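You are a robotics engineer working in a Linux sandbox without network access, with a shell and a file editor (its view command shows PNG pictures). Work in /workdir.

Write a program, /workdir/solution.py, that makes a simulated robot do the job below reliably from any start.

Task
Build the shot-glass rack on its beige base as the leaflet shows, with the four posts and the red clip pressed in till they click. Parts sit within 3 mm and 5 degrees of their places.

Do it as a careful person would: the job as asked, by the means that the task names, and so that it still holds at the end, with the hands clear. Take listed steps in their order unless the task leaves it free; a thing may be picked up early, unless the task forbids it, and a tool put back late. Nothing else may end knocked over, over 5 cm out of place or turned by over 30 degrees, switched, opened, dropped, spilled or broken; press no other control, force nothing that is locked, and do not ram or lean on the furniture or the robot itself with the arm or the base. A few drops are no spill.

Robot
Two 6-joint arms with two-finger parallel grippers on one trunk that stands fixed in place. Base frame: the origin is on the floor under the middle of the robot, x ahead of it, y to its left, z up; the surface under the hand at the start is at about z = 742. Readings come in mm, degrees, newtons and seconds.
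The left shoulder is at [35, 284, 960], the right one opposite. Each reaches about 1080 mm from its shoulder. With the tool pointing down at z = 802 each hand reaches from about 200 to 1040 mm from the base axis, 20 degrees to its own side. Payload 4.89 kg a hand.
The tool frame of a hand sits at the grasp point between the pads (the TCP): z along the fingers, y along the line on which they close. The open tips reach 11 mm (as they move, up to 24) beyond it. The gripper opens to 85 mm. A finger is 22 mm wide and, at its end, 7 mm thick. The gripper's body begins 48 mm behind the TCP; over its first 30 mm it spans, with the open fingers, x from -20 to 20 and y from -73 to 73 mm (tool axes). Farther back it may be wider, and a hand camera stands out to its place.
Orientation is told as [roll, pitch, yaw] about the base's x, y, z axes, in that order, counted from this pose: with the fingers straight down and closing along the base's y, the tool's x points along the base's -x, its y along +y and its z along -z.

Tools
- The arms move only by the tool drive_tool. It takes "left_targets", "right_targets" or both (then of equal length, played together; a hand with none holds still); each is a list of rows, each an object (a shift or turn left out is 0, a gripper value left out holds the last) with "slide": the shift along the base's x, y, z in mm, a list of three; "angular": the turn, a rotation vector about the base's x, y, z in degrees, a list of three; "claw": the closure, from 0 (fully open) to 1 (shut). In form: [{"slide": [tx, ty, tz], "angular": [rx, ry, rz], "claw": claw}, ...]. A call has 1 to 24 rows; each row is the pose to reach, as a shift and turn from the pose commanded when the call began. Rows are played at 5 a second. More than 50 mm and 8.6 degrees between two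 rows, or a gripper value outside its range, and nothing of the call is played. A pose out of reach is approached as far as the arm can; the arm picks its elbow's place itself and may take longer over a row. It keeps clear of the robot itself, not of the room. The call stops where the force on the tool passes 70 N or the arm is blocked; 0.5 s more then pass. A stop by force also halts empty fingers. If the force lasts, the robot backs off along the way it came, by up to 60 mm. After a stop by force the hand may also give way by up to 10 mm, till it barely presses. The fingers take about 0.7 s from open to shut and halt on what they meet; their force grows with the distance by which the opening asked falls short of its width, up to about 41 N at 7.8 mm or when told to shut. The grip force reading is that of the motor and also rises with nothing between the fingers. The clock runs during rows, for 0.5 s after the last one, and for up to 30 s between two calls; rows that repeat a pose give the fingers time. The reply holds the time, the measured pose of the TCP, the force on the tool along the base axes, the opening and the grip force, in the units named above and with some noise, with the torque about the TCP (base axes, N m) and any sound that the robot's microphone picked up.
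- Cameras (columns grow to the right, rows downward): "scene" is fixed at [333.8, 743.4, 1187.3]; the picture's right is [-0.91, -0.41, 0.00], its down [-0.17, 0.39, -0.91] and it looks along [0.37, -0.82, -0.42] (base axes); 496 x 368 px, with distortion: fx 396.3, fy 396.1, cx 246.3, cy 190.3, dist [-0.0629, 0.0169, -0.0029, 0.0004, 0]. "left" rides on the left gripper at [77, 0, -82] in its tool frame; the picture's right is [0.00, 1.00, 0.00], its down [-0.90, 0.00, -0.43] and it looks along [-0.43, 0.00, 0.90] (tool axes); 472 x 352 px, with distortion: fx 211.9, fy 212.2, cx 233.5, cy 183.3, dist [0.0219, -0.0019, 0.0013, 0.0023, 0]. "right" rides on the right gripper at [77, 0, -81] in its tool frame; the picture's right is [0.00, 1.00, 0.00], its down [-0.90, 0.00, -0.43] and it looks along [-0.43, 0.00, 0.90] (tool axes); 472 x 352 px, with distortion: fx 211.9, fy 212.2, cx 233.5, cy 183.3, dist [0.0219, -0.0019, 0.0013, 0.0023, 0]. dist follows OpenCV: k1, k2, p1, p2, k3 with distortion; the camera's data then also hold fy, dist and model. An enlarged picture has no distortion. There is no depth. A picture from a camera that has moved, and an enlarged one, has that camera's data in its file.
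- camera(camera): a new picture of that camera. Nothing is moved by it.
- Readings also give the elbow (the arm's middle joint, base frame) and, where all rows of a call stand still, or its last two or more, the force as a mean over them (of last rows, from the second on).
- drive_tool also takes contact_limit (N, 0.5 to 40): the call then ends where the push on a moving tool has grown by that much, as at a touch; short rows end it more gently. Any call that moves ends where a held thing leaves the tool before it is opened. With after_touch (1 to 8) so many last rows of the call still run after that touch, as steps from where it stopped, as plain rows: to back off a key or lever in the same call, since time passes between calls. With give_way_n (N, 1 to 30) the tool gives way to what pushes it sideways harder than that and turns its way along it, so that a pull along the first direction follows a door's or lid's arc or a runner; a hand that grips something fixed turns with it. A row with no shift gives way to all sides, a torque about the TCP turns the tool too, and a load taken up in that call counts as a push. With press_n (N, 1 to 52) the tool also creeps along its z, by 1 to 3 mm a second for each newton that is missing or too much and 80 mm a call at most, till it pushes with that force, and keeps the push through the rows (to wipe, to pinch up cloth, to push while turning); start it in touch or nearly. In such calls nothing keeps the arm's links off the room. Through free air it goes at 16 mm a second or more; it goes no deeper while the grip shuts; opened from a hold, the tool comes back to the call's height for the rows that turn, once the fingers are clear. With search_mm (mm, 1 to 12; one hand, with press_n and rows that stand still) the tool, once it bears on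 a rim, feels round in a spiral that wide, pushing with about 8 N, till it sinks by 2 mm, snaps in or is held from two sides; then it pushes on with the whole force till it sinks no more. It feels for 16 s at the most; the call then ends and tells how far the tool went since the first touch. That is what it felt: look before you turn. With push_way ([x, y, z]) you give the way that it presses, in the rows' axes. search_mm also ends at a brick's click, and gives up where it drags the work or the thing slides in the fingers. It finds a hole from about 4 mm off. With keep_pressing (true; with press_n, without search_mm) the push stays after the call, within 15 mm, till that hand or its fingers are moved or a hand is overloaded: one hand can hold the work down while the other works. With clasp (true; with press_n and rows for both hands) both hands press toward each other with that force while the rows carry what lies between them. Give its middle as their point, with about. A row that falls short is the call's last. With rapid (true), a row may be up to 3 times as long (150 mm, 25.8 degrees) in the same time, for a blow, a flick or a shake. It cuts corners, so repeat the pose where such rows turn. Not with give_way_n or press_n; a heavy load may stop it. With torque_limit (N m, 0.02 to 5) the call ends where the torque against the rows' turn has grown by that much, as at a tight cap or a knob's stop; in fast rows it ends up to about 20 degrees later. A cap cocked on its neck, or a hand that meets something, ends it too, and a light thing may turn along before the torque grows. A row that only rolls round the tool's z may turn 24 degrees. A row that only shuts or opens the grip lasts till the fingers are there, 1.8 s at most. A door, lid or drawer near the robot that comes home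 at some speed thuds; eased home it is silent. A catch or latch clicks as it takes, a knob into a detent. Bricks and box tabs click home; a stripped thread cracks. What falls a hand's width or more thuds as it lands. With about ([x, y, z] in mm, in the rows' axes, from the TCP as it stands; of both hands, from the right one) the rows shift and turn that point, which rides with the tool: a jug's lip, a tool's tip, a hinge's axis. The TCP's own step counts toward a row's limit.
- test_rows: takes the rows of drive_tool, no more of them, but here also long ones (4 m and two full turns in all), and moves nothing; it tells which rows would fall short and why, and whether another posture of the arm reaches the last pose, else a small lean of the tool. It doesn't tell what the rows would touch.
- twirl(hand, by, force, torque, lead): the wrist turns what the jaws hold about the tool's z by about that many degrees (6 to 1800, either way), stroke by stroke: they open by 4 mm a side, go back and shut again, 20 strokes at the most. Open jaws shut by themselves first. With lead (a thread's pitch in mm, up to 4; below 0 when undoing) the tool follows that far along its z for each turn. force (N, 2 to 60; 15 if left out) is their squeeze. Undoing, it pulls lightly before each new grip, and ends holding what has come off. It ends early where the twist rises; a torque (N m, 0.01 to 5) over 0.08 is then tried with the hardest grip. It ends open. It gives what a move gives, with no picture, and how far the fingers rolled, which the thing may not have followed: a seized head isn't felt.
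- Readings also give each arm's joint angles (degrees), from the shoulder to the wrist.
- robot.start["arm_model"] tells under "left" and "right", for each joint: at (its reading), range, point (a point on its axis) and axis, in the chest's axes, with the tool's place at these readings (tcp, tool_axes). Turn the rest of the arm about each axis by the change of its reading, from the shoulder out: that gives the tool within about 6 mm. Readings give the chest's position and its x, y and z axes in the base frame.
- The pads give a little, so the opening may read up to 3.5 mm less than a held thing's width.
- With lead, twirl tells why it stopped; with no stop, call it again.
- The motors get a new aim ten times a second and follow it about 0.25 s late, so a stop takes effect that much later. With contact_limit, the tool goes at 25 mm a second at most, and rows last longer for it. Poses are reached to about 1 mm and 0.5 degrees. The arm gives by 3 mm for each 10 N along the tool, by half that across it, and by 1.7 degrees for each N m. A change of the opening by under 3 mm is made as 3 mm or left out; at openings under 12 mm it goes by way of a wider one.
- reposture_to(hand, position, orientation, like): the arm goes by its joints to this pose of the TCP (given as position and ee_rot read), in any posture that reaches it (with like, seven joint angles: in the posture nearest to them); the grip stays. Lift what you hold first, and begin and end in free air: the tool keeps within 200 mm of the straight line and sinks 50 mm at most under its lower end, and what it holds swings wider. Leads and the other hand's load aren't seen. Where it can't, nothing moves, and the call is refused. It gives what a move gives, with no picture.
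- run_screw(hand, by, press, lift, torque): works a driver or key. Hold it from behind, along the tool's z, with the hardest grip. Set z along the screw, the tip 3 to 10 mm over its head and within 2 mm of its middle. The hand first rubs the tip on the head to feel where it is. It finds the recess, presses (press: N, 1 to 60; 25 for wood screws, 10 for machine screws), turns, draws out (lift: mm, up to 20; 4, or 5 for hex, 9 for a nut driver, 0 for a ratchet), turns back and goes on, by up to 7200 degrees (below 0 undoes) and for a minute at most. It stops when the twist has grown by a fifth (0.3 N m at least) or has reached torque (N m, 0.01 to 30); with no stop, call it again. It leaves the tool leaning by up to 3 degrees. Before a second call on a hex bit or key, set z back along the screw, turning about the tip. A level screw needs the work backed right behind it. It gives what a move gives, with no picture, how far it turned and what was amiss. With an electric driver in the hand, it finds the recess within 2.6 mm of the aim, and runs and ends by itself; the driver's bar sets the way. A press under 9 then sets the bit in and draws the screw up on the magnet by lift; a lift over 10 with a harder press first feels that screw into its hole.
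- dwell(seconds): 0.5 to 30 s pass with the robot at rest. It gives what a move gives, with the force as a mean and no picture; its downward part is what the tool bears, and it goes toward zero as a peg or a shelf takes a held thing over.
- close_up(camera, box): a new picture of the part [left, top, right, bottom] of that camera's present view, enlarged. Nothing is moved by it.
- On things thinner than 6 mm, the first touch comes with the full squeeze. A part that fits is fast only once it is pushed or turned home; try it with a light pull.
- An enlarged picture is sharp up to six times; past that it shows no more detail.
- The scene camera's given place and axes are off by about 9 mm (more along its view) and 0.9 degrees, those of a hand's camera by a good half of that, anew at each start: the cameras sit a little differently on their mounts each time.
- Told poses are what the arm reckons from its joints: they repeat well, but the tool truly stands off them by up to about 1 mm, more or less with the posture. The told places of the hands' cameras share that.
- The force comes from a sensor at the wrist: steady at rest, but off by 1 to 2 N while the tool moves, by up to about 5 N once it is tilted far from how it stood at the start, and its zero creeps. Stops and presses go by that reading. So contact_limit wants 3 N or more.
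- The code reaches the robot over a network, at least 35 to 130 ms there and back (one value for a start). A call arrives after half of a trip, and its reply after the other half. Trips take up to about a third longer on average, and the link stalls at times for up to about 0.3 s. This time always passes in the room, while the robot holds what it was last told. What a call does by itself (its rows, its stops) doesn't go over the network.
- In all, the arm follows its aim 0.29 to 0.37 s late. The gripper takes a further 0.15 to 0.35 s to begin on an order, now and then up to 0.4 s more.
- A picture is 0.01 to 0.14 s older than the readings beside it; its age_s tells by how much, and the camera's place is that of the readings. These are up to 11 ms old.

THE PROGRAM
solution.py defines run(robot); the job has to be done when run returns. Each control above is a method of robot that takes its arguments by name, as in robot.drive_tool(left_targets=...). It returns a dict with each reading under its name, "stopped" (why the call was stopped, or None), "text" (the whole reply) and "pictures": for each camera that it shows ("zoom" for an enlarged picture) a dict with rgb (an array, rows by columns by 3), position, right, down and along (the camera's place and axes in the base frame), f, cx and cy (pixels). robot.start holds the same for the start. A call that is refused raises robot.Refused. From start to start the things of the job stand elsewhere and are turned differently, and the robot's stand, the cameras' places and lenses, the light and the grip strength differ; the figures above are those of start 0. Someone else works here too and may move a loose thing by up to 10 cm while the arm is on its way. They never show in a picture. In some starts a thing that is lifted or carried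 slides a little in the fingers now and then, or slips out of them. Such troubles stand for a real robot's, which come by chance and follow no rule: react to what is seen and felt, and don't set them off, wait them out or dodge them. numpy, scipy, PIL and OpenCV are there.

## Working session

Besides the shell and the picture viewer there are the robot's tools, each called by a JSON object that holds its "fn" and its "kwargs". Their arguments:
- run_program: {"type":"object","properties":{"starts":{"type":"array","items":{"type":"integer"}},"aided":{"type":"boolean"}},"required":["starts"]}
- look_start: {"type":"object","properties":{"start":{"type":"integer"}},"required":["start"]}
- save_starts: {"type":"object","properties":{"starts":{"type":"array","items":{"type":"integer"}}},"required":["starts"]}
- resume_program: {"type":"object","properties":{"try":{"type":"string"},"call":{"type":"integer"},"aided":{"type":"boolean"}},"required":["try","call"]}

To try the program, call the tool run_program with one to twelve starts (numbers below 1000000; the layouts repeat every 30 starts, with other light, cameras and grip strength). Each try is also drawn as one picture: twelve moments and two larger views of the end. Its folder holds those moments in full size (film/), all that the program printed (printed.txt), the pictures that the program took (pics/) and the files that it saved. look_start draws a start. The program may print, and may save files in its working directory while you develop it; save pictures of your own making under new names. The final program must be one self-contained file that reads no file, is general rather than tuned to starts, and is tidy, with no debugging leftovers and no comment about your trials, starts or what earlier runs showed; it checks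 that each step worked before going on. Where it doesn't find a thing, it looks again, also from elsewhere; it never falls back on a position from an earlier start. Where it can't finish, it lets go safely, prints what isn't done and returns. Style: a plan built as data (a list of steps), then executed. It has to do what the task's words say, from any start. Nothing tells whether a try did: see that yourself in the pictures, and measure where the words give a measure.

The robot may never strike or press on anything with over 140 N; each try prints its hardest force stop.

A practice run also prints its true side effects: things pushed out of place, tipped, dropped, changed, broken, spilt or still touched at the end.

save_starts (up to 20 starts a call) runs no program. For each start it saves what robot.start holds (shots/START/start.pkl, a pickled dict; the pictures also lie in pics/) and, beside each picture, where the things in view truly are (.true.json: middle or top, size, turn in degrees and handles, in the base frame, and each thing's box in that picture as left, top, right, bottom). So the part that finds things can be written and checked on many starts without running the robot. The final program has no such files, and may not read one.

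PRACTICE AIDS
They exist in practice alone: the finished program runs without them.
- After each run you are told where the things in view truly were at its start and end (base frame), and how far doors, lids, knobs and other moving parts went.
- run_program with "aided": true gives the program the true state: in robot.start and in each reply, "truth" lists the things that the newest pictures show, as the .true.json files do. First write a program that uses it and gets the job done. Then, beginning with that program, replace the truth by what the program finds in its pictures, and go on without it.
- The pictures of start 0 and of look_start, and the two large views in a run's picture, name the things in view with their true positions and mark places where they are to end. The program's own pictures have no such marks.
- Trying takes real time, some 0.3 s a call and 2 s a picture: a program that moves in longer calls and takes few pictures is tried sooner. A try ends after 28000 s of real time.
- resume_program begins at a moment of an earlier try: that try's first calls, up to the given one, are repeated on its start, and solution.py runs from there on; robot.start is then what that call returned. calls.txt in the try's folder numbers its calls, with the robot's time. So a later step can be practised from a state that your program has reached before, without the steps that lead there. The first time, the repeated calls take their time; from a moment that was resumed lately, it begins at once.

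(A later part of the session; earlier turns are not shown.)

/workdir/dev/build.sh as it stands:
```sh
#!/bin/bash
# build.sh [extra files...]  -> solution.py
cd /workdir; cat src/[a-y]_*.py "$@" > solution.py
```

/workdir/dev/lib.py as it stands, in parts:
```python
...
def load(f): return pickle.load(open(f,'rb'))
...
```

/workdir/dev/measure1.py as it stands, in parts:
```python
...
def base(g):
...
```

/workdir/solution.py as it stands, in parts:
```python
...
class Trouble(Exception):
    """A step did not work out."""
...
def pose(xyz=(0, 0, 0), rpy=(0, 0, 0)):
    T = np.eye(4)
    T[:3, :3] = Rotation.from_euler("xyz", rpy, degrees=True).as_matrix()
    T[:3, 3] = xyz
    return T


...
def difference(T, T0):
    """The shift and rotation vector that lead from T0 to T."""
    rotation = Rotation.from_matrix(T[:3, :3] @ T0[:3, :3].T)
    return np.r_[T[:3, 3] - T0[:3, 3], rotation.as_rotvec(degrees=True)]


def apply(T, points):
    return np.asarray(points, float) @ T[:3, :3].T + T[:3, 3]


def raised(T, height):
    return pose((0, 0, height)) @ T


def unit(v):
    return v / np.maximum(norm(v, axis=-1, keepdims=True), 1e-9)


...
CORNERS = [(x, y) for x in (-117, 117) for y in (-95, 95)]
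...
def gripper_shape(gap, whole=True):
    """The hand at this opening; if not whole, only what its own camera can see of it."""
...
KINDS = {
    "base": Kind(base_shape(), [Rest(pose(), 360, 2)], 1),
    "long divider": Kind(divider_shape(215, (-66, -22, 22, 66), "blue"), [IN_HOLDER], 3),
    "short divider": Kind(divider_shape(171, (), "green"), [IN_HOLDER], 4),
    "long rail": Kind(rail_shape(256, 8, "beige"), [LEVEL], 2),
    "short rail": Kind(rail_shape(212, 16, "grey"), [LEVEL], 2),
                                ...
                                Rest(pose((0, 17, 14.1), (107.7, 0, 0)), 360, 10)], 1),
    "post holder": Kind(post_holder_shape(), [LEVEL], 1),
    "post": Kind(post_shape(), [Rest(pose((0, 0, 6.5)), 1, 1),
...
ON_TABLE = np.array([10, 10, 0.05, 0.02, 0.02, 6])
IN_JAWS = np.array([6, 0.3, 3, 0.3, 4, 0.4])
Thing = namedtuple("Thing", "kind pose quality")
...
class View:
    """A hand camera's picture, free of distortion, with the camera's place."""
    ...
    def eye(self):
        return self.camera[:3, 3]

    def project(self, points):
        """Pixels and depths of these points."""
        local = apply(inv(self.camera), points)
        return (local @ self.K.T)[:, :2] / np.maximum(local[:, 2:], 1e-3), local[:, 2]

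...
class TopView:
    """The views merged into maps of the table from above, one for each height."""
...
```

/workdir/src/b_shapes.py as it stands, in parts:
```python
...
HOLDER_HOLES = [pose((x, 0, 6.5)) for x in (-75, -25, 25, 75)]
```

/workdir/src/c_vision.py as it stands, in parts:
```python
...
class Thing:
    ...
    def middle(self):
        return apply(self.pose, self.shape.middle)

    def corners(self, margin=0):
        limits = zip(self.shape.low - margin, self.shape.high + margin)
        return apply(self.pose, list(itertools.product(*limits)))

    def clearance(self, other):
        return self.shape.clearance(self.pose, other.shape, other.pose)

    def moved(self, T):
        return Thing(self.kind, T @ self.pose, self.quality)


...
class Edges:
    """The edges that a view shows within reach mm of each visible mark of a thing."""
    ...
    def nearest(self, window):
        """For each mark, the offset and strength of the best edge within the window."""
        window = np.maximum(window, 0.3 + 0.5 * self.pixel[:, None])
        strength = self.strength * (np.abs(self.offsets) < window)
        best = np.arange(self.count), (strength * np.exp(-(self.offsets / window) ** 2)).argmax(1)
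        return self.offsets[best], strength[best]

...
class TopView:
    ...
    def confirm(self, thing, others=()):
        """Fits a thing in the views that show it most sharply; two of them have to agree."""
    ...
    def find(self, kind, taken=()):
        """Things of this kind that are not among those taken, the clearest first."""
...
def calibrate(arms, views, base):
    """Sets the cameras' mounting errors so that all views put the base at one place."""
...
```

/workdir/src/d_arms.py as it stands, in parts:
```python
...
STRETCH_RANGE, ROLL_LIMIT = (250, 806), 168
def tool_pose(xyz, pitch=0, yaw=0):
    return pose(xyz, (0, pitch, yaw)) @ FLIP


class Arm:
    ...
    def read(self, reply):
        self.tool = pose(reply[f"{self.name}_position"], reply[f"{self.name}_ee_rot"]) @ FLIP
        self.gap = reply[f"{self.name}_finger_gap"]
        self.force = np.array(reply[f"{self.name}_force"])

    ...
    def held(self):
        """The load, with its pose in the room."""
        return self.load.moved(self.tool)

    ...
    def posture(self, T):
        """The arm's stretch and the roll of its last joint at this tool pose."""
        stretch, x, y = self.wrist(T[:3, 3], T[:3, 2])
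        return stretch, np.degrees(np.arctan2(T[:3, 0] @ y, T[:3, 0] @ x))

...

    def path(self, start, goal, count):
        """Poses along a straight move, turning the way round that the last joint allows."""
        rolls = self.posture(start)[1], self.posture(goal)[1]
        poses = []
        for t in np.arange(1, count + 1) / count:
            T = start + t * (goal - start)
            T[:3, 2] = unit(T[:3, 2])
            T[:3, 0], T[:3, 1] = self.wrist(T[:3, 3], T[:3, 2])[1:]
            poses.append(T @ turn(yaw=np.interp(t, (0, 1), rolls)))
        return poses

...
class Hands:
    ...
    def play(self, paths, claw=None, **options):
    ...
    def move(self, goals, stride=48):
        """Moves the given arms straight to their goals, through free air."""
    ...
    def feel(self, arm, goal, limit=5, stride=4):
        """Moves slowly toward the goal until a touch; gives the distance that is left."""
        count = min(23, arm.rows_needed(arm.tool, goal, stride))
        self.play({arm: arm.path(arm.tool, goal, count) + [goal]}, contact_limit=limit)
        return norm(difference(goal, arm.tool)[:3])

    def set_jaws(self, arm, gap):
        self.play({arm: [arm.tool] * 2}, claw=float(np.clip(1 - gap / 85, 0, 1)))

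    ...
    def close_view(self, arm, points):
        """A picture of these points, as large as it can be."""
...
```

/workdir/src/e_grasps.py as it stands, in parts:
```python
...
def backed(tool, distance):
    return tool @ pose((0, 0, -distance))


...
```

```bash
cd /workdir && python3 - <<'E'
s=open('/workdir/src/d_arms.py').read()
s=s.replace('''    def path(self, start, goal, count):
''','''    def within_reach(self, T):
        """The pose, drawn toward the shoulder as far as is needed to reach it."""
        while self.posture(T)[0] > STRETCH_RANGE[1]:
            T = pose(8 * unit((self.shoulder - T[:3, 3]) * (1, 1, 0))) @ T
        return T

    def path(self, start, goal, count):
''')
s=s.replace('''    def set_jaws(self''','''    def press(self, arm, force, rows=8, **options):
        return self.play({arm: [arm.tool] * rows}, press_n=force, push_way=[0, 0, -1], **options)

    def set_jaws(self''')
open('/workdir/src/d_arms.py','w').write(s)
E
cat > src/f_builder.py <<'E'
# ---------------------------------------------------------------- skills

TABLE_HEIGHT = 741.5
WORK_AREA = (400, -560), (980, 600)
STATIONS = [((540, 390), (540, -130)), ((790, 390), (790, -130)),
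            ((790, 130), (790, -390)), ((540, 130), (540, -390))]


class Builder(Hands):
    """Keeps track of what is on the table, and moves the parts to their seats."""

    def __init__(self, robot):
        super().__init__(robot)
        self.base = None
        self.table = TABLE_HEIGHT
        self.loose = []
        self.seated = []

    @property
    def rack(self):
        return [self.base] + [part.moved(self.base.pose) for part in self.seated]

    @property
    def things(self):
        return self.rack + self.loose

    # ------------------------------------------------------------ finding things

    def scan(self):
        """Pictures of the whole work area from above."""
        views = []
        for places in STATIONS:
            self.move({arm: tool_pose((x, y, self.table + 300)) for arm, (x, y) in zip(self.arms, places)})
            for arm, (x, y) in zip(self.arms, places):
                patch = np.add((x, y, self.table), [(-135, -150, 0), (-135, 150, 0), (160, 0, 0)])
                views += [self.view(arm), self.close_view(arm, patch)]
        return views

    def calibrate_on(self, base):
        views = []
        for arm in self.arms:
            for yaw, pitch in ((-90, 18), (0, -25), (70, 10)):
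                T = tool_pose(base.middle, pitch, yaw * arm.side) @ pose((-17, 0, -200))
                other = self.other(arm)
                self.move({arm: arm.within_reach(T), other: other.home})
                views.append(self.view(arm))
        self.base = calibrate(self.arms, views, base)
        self.table = self.base.pose[2, 3]

    def survey(self):
        views = self.scan()
        guesses = TopView(views, self.table, *WORK_AREA).guesses("base", 0, 1)
        self.calibrate_on(Thing("base", guesses[0]))
        top = TopView(views, self.table, *WORK_AREA)
        for kind in list(KINDS)[1:]:
            found = top.find(kind, self.things)
            if kind == "post":
                found += [top.confirm(Thing(kind, holder.pose @ hole)) for hole in HOLDER_HOLES
                          for holder in self.loose if holder.kind == "post holder"]
                found.sort(key=lambda t: -t.quality)
            self.loose += [t for t in found[:KINDS[kind].count] if t.quality > 0.35]

    def look_at(self, arm, thing, others):
        return fit(thing, self.close_view(arm, thing.corners(12)), others=others)

    def check_load(self, arm):
        """Measures how the load sits in the jaws."""
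        view = self.close_view(arm, arm.held.corners(8))
        seen = fit(arm.load.moved(view.tool), view, IN_JAWS, axes=view.tool[:3, :3])
        if seen.quality > 0.4:
            arm.load = seen.moved(inv(view.tool))

    def check_base(self, arm):
        others = self.rack[1:] + ([arm.held] if arm.load else [])
        seen = fit(self.base, self.view(arm), others=others)
        if seen.quality < 0.4:
            raise Trouble("the base is not where it was")
        self.base = seen

    # ------------------------------------------------------------ moving about

    def is_clear(self, arm, T):
        solids = [(gripper_shape(round(arm.gap)), T)]
        if arm.load:
            solids.append((arm.load.shape, T @ arm.load.pose))
        return all(shape.clearance(at, t.shape, t.pose) > 15 for shape, at in solids for t in self.things)

    def travel(self, arm, goal):
        """Goes up, across at the lowest height that clears everything, and down to the goal."""
        for height in self.table + np.array([200, 250, 320]):
            start, end = (arm.within_reach(raised(T, max(0, height - T[2, 3]))) for T in (arm.tool, goal))
            if all(self.is_clear(arm, T) for T in arm.path(start, end, 10)):
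                break
        for T in (start, end, goal):
            if np.abs(difference(T, arm.tool)).max() > 2:
                self.move({arm: T})

    def make_way(self, arm):
        other = self.other(arm)
        self.travel(other, other.home)

    # ------------------------------------------------------------ handling parts

    def pick(self, thing, hold):
        arm, grasp = hold.arm, hold.grasp
        self.make_way(arm)
        self.travel(arm, backed(hold.part @ grasp.approach, LOOK_BACK))
        self.set_jaws(arm, grasp.opening)
        others = [t for t in self.things if t is not thing]
        part = self.look_at(arm, Thing(thing.kind, hold.part), others)
        self.loose.remove(thing)
        if part.quality < 0.45:
            raise Trouble(f"the {thing.kind} is not where it was")
        goal = part.pose @ grasp.approach
        self.move({arm: backed(goal, 45)})
        if self.feel(arm, goal) > 3:
            raise Trouble(f"the fingers met something on their way to the {thing.kind}")
        self.grip(arm, thing.kind, grasp, goal)
        self.move({arm: raised(arm.tool, LOOK_BACK)})

    def grip(self, arm, kind, grasp, goal):
        miss = apply(inv(arm.tool), goal[:3, 3]) * (1, 0, 1)
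        self.set_jaws(arm, 0)
        if not max(0.8, grasp.width - 4) < arm.gap < grasp.width + 2:
            raise Trouble(f"the jaws did not close on the {kind}")
        arm.load = Thing(kind, pose(miss) @ inv(grasp.pose))

    def hand_over(self, route):
        giver, taker = route.pick.arm, route.place.arm
        offered, taken = route.meeting
        self.travel(giver, offered)
        self.check_load(giver)
        goal = giver.held.pose @ route.pick.grasp.pose @ inv(offered) @ taken
        self.set_jaws(taker, route.place.grasp.opening)
        self.move({taker: backed(goal, 110)})
        self.move({taker: backed(goal, 45)})
        if self.feel(taker, goal) > 3:
            raise Trouble("the hands met")
        self.grip(taker, route.thing.kind, route.place.grasp, goal)
        giver.load = None
        self.set_jaws(giver, route.pick.grasp.width + 16)
        self.move({giver: backed(giver.tool, 80)})
        self.make_way(taker)

    def place(self, hold, step):
        arm, seat = hold.arm, inv(self.base.pose) @ hold.part
        self.travel(arm, raised(hold.part @ inv(arm.load.pose), step.depth + 15))
        self.check_load(arm)
        self.check_base(arm)
        goal = self.base.pose @ seat @ inv(arm.load.pose)
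        self.move({arm: raised(goal, step.depth + 4)})
        left = self.feel(arm, raised(goal, -2), 6)
        note('left', left - 2, difference(goal, arm.tool))
        reply = self.press(arm, step.push)
        note('pressed', difference(goal, arm.tool), reply['text'].split('\n')[-2:])
        arm.load = None
        self.set_jaws(arm, hold.grasp.opening)
        self.move({arm: raised(arm.tool, LOOK_BACK)})
        part = Thing(step.kind, self.base.pose @ step.seat)
        seen = fit(part, self.close_view(arm, part.corners(12)), np.array([2, 2, 5, .3, 2, 1]), self.rack, part.pose[:3, :3])
        note('seated', seen.quality, difference(seen.pose, part.pose))
        self.seated.append(Thing(step.kind, step.seat))

    def fit_part(self, step):
        seat = Thing(step.kind, self.base.pose @ step.seat)
        routes = [plan_route(self.arms, t, seat, self.things, self.table) for t in self.loose if t.kind == step.kind]
        route = min(filter(None, routes), key=lambda r: r.cost)
        self.pick(route.thing, route.pick)
        if route.meeting:
            self.hand_over(route)
        self.place(route.place, step)


E
cat > src/g_plan.py <<'E'
# ---------------------------------------------------------------- the plan

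# The seat is in the base's frame; depth is how far the part slides into it.
Step = namedtuple("Step", "kind seat depth push")
PLAN = [
    *(Step("long divider", pose((0, y, 6)), 36, 10) for y in (0, 44, -44)),
    *(Step("short divider", pose((x, 0, 6), (0, 0, 90)), 50, 10) for x in (-22, 22, -66, 66)),
    Step("clip", pose((0, -102, 20)), 13, 48),
    *(Step("post", pose((x, y, 30)), 12, 48) for x, y in CORNERS),
    *(Step("long rail", pose((0, y, 82)), 19, 10) for y in (95, -95)),
    *(Step("short rail", pose((x, 0, 82), (0, 0, 90)), 19, 10) for x in (117, -117)),
]


def run(robot):
    builder = Builder(robot)
    builder.survey()
    for step in PLAN:
        builder.fit_part(step)
    for arm in builder.arms:
        builder.travel(arm, arm.home)
E
cat > dev/debug.py <<'E'


# ================= DEBUG (dev only)
import pickle, sys, traceback, time, os
np.set_printoptions(precision=1, suppress=True, linewidth=200)
_log = open('log.txt', 'w'); _S = dict(t=0, n=0, pics=[], depth=0, truth={}, calls=0)
def _f(x): return '%.2f' % x if isinstance(x, (float, np.floating)) else str(x)
def note(*a): _log.write('%5.0f #%d ' % (_S['t'], _S['calls']) + ' '.join(map(_f, a)) + '\n'); _log.flush()
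def _draw(view, things, others=(), sc=1.5):
    im = cv2.resize(np.clip(255*(view.image.clip(0)/255)**.8, 0, 255).astype(np.uint8)[:, :, ::-1], None, fx=sc, fy=sc, interpolation=cv2.INTER_CUBIC)
    for t in things:
        m = Edges(view, t, others, 2.5)
        if not m.count: continue
        for p, s in zip(view.project(m.points)[0], m.nearest(0)[1]):
            cv2.circle(im, tuple(np.round(((p+.5)*sc-.5)*16).astype(int)), 16, (0, int(255*s), int(255*(1-s))), -1, cv2.LINE_AA, 4)
    return im
_fit = fit
def fit(thing, view, freedom=ON_TABLE, others=(), axes=np.eye(3)):
    r = _fit(thing, view, freedom, others, axes)
    names = [f.name for f in traceback.extract_stack()]
    if not {'confirm', 'calibrate', 'sight_base'} & set(names):
        _S['n'] += 1; os.makedirs('fits', exist_ok=True)
        d = np.r_[(r.middle - thing.middle) @ axes, difference(r.pose, thing.pose)[3:] @ axes]
        note('  fit%03d' % _S['n'], names[-2], thing.kind, 'q', r.quality, d)
        im = _draw(view, [r], others); cv2.putText(im, '%d %s %.2f' % (_S['n'], names[-2], r.quality), (3, 16), 0, .6, (0, 255, 255))
        cv2.imwrite('fits/%03d.jpg' % _S['n'], im)
        pickle.dump(dict(pic=view.pic, hand=view.arm.name, gap=view.gap0, err=view.arm.mount_error, kind=thing.kind, pose=thing.pose, out=r.pose, freedom=freedom, axes=axes,
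                         others=[(t.kind, t.pose) for t in others], who=names[-2]), open('fits/%03d.pkl' % _S['n'], 'wb'))
    return r
_vi = View.__init__
def _view_init(self, picture, arm):
    _vi(self, picture, arm); self.pic = picture; self.gap0 = arm.gap
View.__init__ = _view_init
_pr = plan_route
def plan_route(arms, thing, seat, obstacles, table):
    r = _pr(arms, thing, seat, obstacles, table)
    if thing.kind in ('post', 'clip') or not r or r.cost > 3:
        sl = lambda h, T: np.degrees(np.arccos(np.clip(-(h.part @ T)[2, 2], -1, 1)))
        note('  route', thing.kind, thing.middle, thing.quality, r and '%.1f %s%.0f open%d %s%.0f' % (r.cost, r.pick.arm.name, sl(r.pick, r.pick.grasp.approach), r.pick.grasp.opening, r.place.arm.name, sl(r.place, r.place.grasp.pose)))
    return r
class _Robot:
    def __init__(s, r): s.r = r; s.start = r.start; s.Refused = r.Refused
    def __getattr__(s, k):
        def call(**a):
            r = getattr(s.r, k)(**a); _S['calls'] += 1; _S['t'] = r.get('t', _S['t'])
            if k in ('camera', 'close_up') and 'scan' in [f.name for f in traceback.extract_stack()] or k == 'camera' and 'calibrate_on' in [f.name for f in traceback.extract_stack()]:
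                tag = 'zoom' if k == 'close_up' else 'survey' if 'scan' in [f.name for f in traceback.extract_stack()] else 'cal'
                _S['pics'].append((tag, a['camera'], r['pictures']['zoom' if k == 'close_up' else a['camera']], None))
            for t in r.get('truth') or []: _S['truth'][t['name'], tuple(t['centre'])] = t
            if k == 'drive_tool':
                extra = [l for l in r['text'].split('\n') if not l.startswith(('t:', 'left_', 'right_', 'chest', 'left joints', 'right joints'))]
                opts = {n: v for n, v in a.items() if 'targets' not in n and n != 'push_way'}
                h = 'left' if 'left_targets' in a else 'right'; rows = a[h + '_targets']
                if extra or opts or 'claw' in rows[0] and rows[0]['claw'] == 1:
                    note('   ', h[0].upper(), opts, 'claw' in rows[0] and rows[0]['claw'] or '', 'gap', r[h + '_finger_gap'], 'F', r[h + '_force'], 'z', r[h + '_position'][2], ' | '.join(extra).replace('the force on the tool changed by as much as was asked; the commanded pose now lies on the row\'s line, as far along as the tool got', 'touch'))
            return r
        return call
def _wrap(name):
    f = getattr(Builder, name)
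    def g(self, *a, **k):
        note(name, *[getattr(x, 'kind', None) or getattr(x, 'name', None) or '' for x in a])
        try: r = f(self, *a, **k)
        except Trouble as e: note('TROUBLE in', name, e); raise
        if name == 'survey':
            note('base', self.base.pose[:3, 3], [(t.kind, round(float(t.quality), 2), *t.middle[:2].round().astype(int).tolist()) for t in self.loose])
            if not os.path.exists('survey.pkl'): pickle.dump(dict(out=_S['pics'], truth=list(_S['truth'].values()), start=_S['start'], known=[(t.kind, t.pose) for t in self.things]), open('survey.pkl', 'wb'))
        return r
    setattr(Builder, name, g)
for _n in ('survey', 'pick', 'hand_over', 'place'): _wrap(_n)
_run = run
def run(robot):
    _S['start'] = dict(robot.start); t0 = time.time()
    try: _run(_Robot(robot))
    except Exception: note(traceback.format_exc()); print(traceback.format_exc()[-600:])
    note('end; real', time.time() - t0, 'cpu', time.process_time())
E
dev/build.sh dev/debug.py; python3 -c "import ast;ast.parse(open('solution.py').read())"
```

```text
(no output)
```

{"fn": "run_program", "kwargs": {"starts": [0]}}

```text
start 0: the program ran to its end; ended at 190 s after 120 calls; force stops 0; side effects: none; picture: runs/009_start0/film.png
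truly, at the start (base frame, mm): glass rack base middle [663.0, -22.0, 762.0], turned -83.0 degrees; long divider middle [627.0, -228.0, 771.0], turned 21.0 degrees; long divider middle [651.0, -291.0, 771.0], turned 21.0 degrees; long divider middle [687.0, -386.0, 771.0], turned 21.0 degrees; short divider middle [639.0, -259.0, 771.0], turned 21.0 degrees; short divider middle [663.0, -323.0, 771.0], turned 21.0 degrees; short divider middle [675.0, -355.0, 771.0], turned 21.0 degrees; short divider middle [699.0, -418.0, 771.0], turned 21.0 degrees; long rail middle [684.0, 162.0, 749.0], turned -6.0 degrees; short rail middle [630.0, 237.0, 749.0], turned -3.0 degrees; long rail middle [716.0, 283.0, 749.0], turned 0.0 degrees; short rail middle [639.0, 341.0, 749.0], turned 1.0 degrees; corner post middle [848.0, 84.0, 783.0], turned -91.0 degrees; corner post middle [847.0, 34.0, 783.0], turned -91.0 degrees; corner post middle [855.0, 216.0, 751.0], turned 62.0 degrees; corner post middle [846.0, -66.0, 783.0], turned -91.0 degrees
truly, at the end (base frame, mm): glass rack base middle [667.0, -13.0, 762.0], turned -83.0 degrees; long divider middle [671.0, -12.0, 790.0], turned 97.0 degrees; long divider middle [715.0, -7.0, 790.0], turned 97.0 degrees; long divider middle [626.0, -18.0, 772.0], turned 97.0 degrees; short divider middle [669.0, 9.0, 818.0], turned 11.0 degrees; short divider middle [666.0, -338.0, 778.0], turned 21.0 degrees; short divider middle [675.0, -355.0, 772.0], turned 21.0 degrees; short divider middle [699.0, -418.0, 771.0], turned 21.0 degrees; long rail middle [684.0, 162.0, 749.0], turned -6.0 degrees; short rail middle [630.0, 237.0, 749.0], turned -3.0 degrees; long rail middle [716.0, 283.0, 749.0], turned 0.0 degrees; short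 rail middle [639.0, 341.0, 749.0], turned 1.0 degrees; corner post middle [848.0, 84.0, 783.0], turned -91.0 degrees; corner post middle [847.0, 34.0, 783.0], turned -91.0 degrees; corner post middle [855.0, 216.0, 751.0], turned 62.0 degrees; corner post middle [846.0, -66.0, 783.0], turned -91.0 degrees
part(step)
    ~~~~~~~~~~~~~~~~^^^^^^
  File "solution.py", line 1171, in fit_part
    self.pick(route.thing, route.pick)
    ~~~~~~~~~^^^^^^^^^^^^^^^^^^^^^^^^^
  File "solution.py", line 1259, in g
    try: r = f(self, *a, **k)
             ~^^^^^^^^^^^^^^^
  File "solution.py", line 1122, in pick
    self.move({arm: raised(arm.tool, LOOK_BACK)})
    ~~~~~~~~~^^^^^^^^^^^^^^^^^^^^^^^^^^^^^^^^^^^^
  File "solution.py", line 838, in move
    raise Trouble(reply["stopped"])
<run_path>.Trouble: stopped in row 3 (right hand): the held thing left the tool; the commanded pose is now the measured one
```

```bash
cd /workdir && ls && wc -l src/*.py dev/*.py && cat runs/009_start0/log.txt | head -150
```

```text
dev
pics
runs
shots
solution.py
src
start0
   64 src/a_geometry.py
  260 src/b_shapes.py
  405 src/c_vision.py
  138 src/d_arms.py
  136 src/e_grasps.py
  173 src/f_builder.py
   21 src/g_plan.py
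   59 dev/base.py
   75 dev/debug.py
   64 dev/geo.py
   19 dev/lib.py
   13 dev/m.py
   26 dev/m3.py
    9 dev/m4.py
   34 dev/m5.py
   20 dev/measure1.py
   27 dev/measure2.py
   16 dev/mont.py
   25 dev/rect.py
   32 dev/survey.py
   10 dev/sv.py
   30 dev/t1.py
   11 dev/t2.py
   13 dev/t3.py
   15 dev/t4.py
   11 dev/t5.py
   11 dev/t6.py
    7 dev/t7.py
   14 dev/t8.py
   23 dev/t9.py
    5 dev/vs.py
 1766 total
    0 #0 survey
   37 #32 base [666.  -20.4 740.9] [('leaflet', 0.35, 1000, -87), ('pump stand', 0.74, 776, 456), ('long divider', 0.63, 627, -226), ('long divider', 0.45, 651, -289), ('long divider', 0.43, 687, -385), ('short divider', 0.59, 663, -321), ('short divider', 0.56, 700, -416), ('short divider', 0.52, 675, -353), ('short divider', 0.44, 636, -259), ('long rail', 0.74, 718, 283), ('long rail', 0.74, 686, 162), ('short rail', 0.73, 640, 342), ('short rail', 0.66, 632, 239), ('clip', 0.52, 859, -172), ('post holder', 0.64, 848, 10), ('post', 0.83, 848, 34), ('post', 0.78, 850, 84), ('post', 0.75, 846, -64), ('post', 0.6, 861, 222)]
   37 #32 pick long divider 
   64 #36   fit001 look_at long divider q 0.71 [ 0.3 -0.3  0.   0.  -0.   0.1]
   69 #38     R {'contact_limit': 5}  gap 20.00 F [0.7, 0.3, -0.5] z 801.50 
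   71 #39     R {} 1.00 gap 4.00 F [-0.2, -0.6, -0.6] z 801.60 
   72 #40 place  long divider
   78 #44   fit002 check_load long divider q 0.71 [ 1.1  0.3 -1.   0.1  1.5  0.5]
   78 #45   fit003 check_base base q 0.96 [ 0.1  0.  -0.  -0.   0.   0. ]
   81 #47     R {'contact_limit': 6}  gap 4.00 F [-0.1, -0.6, -1.8] z 828.30 stopped in row 6 (right hand): touch
   81 #47 left 27.34 [ -0.3   0.2 -27.3  -0.3   0.1  -0.1]
   84 #48     R {'press_n': 10}  gap 4.00 F [-1.4, -2.7, 9.7] z 819.30 
   84 #48 pressed [ -0.3   0.3 -18.3  -0.5  -0.1  -0.1] ['chest position: [-0.2, -0.1, 960.1]', 'chest axes: [[1.0, 0.0, 0.0003], [0.0, 1.0, 0.0001], [-0.0003, -0.0001, 1.0]]']
   87 #51   fit004 place long divider q 0.57 [-0.3 -0.5  0.8  0.   0.   0.7]
   87 #51 seated 0.57 [-0.6  0.2  0.8  0.  -0.   0.7]
   87 #51 pick long divider 
   94 #56   fit005 look_at long divider q 0.71 [ 0.  -0.6  0.   0.   0.   0.1]
   99 #58     R {'contact_limit': 5}  gap 20.00 F [0.5, -0.1, -0.7] z 801.40 
  100 #59     R {} 1.00 gap 4.00 F [-0.3, -0.3, -1.3] z 801.50 
  102 #60 place  long divider
  108 #64   fit006 check_load long divider q 0.71 [ 0.5  0.3 -1.   0.1  1.6  0.5]
  108 #65   fit007 check_base base q 0.91 [ 0.3  3.2  0.  -0.   0.   0.5]
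  111 #67     R {'contact_limit': 6}  gap 4.00 F [0.1, -0.4, -1.4] z 825.90 stopped in row 7 (right hand): touch
  111 #67 left 25.11 [ -0.5   0.6 -25.1  -0.6  -0.2  -0. ]
  113 #68     R {'press_n': 10}  gap 4.00 F [-0.7, -3.9, 9.1] z 820.00 
  113 #68 pressed [ -1.1   0.3 -19.2  -0.7  -0.2  -0.1] ['chest position: [-0.2, -0.1, 960.1]', 'chest axes: [[1.0, 0.0, 0.0002], [0.0, 1.0, 0.0001], [-0.0002, -0.0001, 1.0]]']
  117 #71   fit008 place long divider q 0.69 [-0.5  0.7  0.8 -0.  -0.1  0.7]
  117 #71 seated 0.69 [ 0.6  0.6  0.8 -0.1 -0.   0.7]
  117 #71 pick long divider 
  124 #76   fit009 look_at long divider q 0.71 [ 2.9  0.4  0.  -0.   0.   0. ]
  129 #78     R {'contact_limit': 5}  gap 20.00 F [0.0, 0.6, -0.8] z 802.10 
  130 #79     R {} 1.00 gap 4.00 F [0.2, 0.4, -0.8] z 802.00 
  132 #80 place  long divider
  138 #84   fit010 check_load long divider q 0.71 [ 2.6  0.3 -1.3  0.1  1.8  0.4]
  138 #85   fit011 check_base base q 0.88 [ 1.2  2.6 -0.  -0.  -0.   0.6]
  141 #87     R {'contact_limit': 6}  gap 4.00 F [-0.1, 0.2, -1.2] z 827.20 stopped in row 6 (right hand): touch
  141 #87 left 26.04 [ -0.1   0.1 -26.    0.   -0.1   0. ]
  143 #88     R {'press_n': 10}  gap 4.00 F [-2.4, -0.8, 9.2] z 823.20 
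  143 #88 pressed [ -0.4  -0.1 -22.   -0.2  -0.1   0.1] ['chest position: [-0.2, 0.0, 960.1]', 'chest axes: [[1.0, 0.0, 0.0003], [0.0, 1.0, 0.0], [-0.0003, 0.0, 1.0]]']
  147 #91   fit012 place long divider q 0.71 [ 0.8  0.5  1.7 -0.   0.2  0.3]
  147 #91 seated 0.71 [ 0.6 -0.6  1.7  0.2  0.   0.3]
  147 #91 pick short divider 
  154 #96   fit013 look_at short divider q 0.71 [ 3.3  0.9  0.  -0.   0.  -0.1]
  159 #98     R {'contact_limit': 5}  gap 20.00 F [0.0, -0.7, -0.7] z 802.10 
  160 #99     R {} 1.00 gap 4.00 F [-0.2, -1.2, -0.7] z 802.10 
  162 #100 place  short divider
  167 #104   fit014 check_load short divider q 0.50 [ 4.4  0.3 -0.7  0.1 -0.   0.5]
  167 #105   fit015 check_base base q 0.87 [ 0.6  2.7  0.  -0.   0.  -0. ]
  170 #107     R {'contact_limit': 6}  gap 4.00 F [-0.7, 0.1, -0.1] z 849.10 stopped in row 5 (right hand): touch
  170 #107 left 46.73 [ -0.7  -0.5 -46.7  -0.    0.1   0.3]
  172 #108     R {'press_n': 10}  gap 4.00 F [-2.6, -1.2, 9.9] z 848.60 
  172 #108 pressed [ -0.2  -0.4 -46.2  -0.1   0.4   0.3] ['chest position: [-0.3, 0.0, 960.1]', 'chest axes: [[1.0, 0.0, 0.0003], [0.0, 1.0, 0.0], [-0.0003, 0.0, 1.0]]']
  176 #111   fit016 place short divider q 0.22 [-1.9  1.8 -0.2 -0.  -0.9  0.5]
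  176 #111 seated 0.22 [-1.8  1.6 -0.2  0.1 -0.8  0.5]
  176 #111 pick short divider 
  182 #116   fit017 look_at short divider q 0.71 [ 0.2 -0.1  0.  -0.   0.  -0.4]
  187 #118     R {'contact_limit': 5}  gap 20.00 F [-1.0, 0.0, -1.1] z 801.90 
  189 #119     R {} 1.00 gap 4.00 F [-0.6, -1.0, -0.6] z 801.80 
  190 #120     R {}  gap 0.00 F [0.2, 0.1, -1.0] z 871.80 stopped in row 3 (right hand): the held thing left the tool; the commanded pose is now the measured one
  190 #120 TROUBLE in pick stopped in row 3 (right hand): the held thing left the tool; the commanded pose is now the measured one
  190 #120 Traceback (most recent call last):
  File "solution.py", line 1270, in run
    try: _run(_Robot(robot))
         ~~~~^^^^^^^^^^^^^^^
  File "solution.py", line 1195, in run
    builder.fit_part(step)
    ~~~~~~~~~~~~~~~~^^^^^^
  File "solution.py", line 1171, in fit_part
    self.pick(route.thing, route.pick)
    ~~~~~~~~~^^^^^^^^^^^^^^^^^^^^^^^^^
  File "solution.py", line 1259, in g
    try: r = f(self, *a, **k)
             ~^^^^^^^^^^^^^^^
  File "solution.py", line 1122, in pick
    self.move({arm: raised(arm.tool, LOOK_BACK)})
    ~~~~~~~~~^^^^^^^^^^^^^^^^^^^^^^^^^^^^^^^^^^^^
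  File "solution.py", line 838, in move
    raise Trouble(reply["stopped"])
<run_path>.Trouble: stopped in row 3 (right hand): the held thing left the tool; the commanded pose is now the measured one

  190 #120 end; real 196.08 cpu 28.17
```

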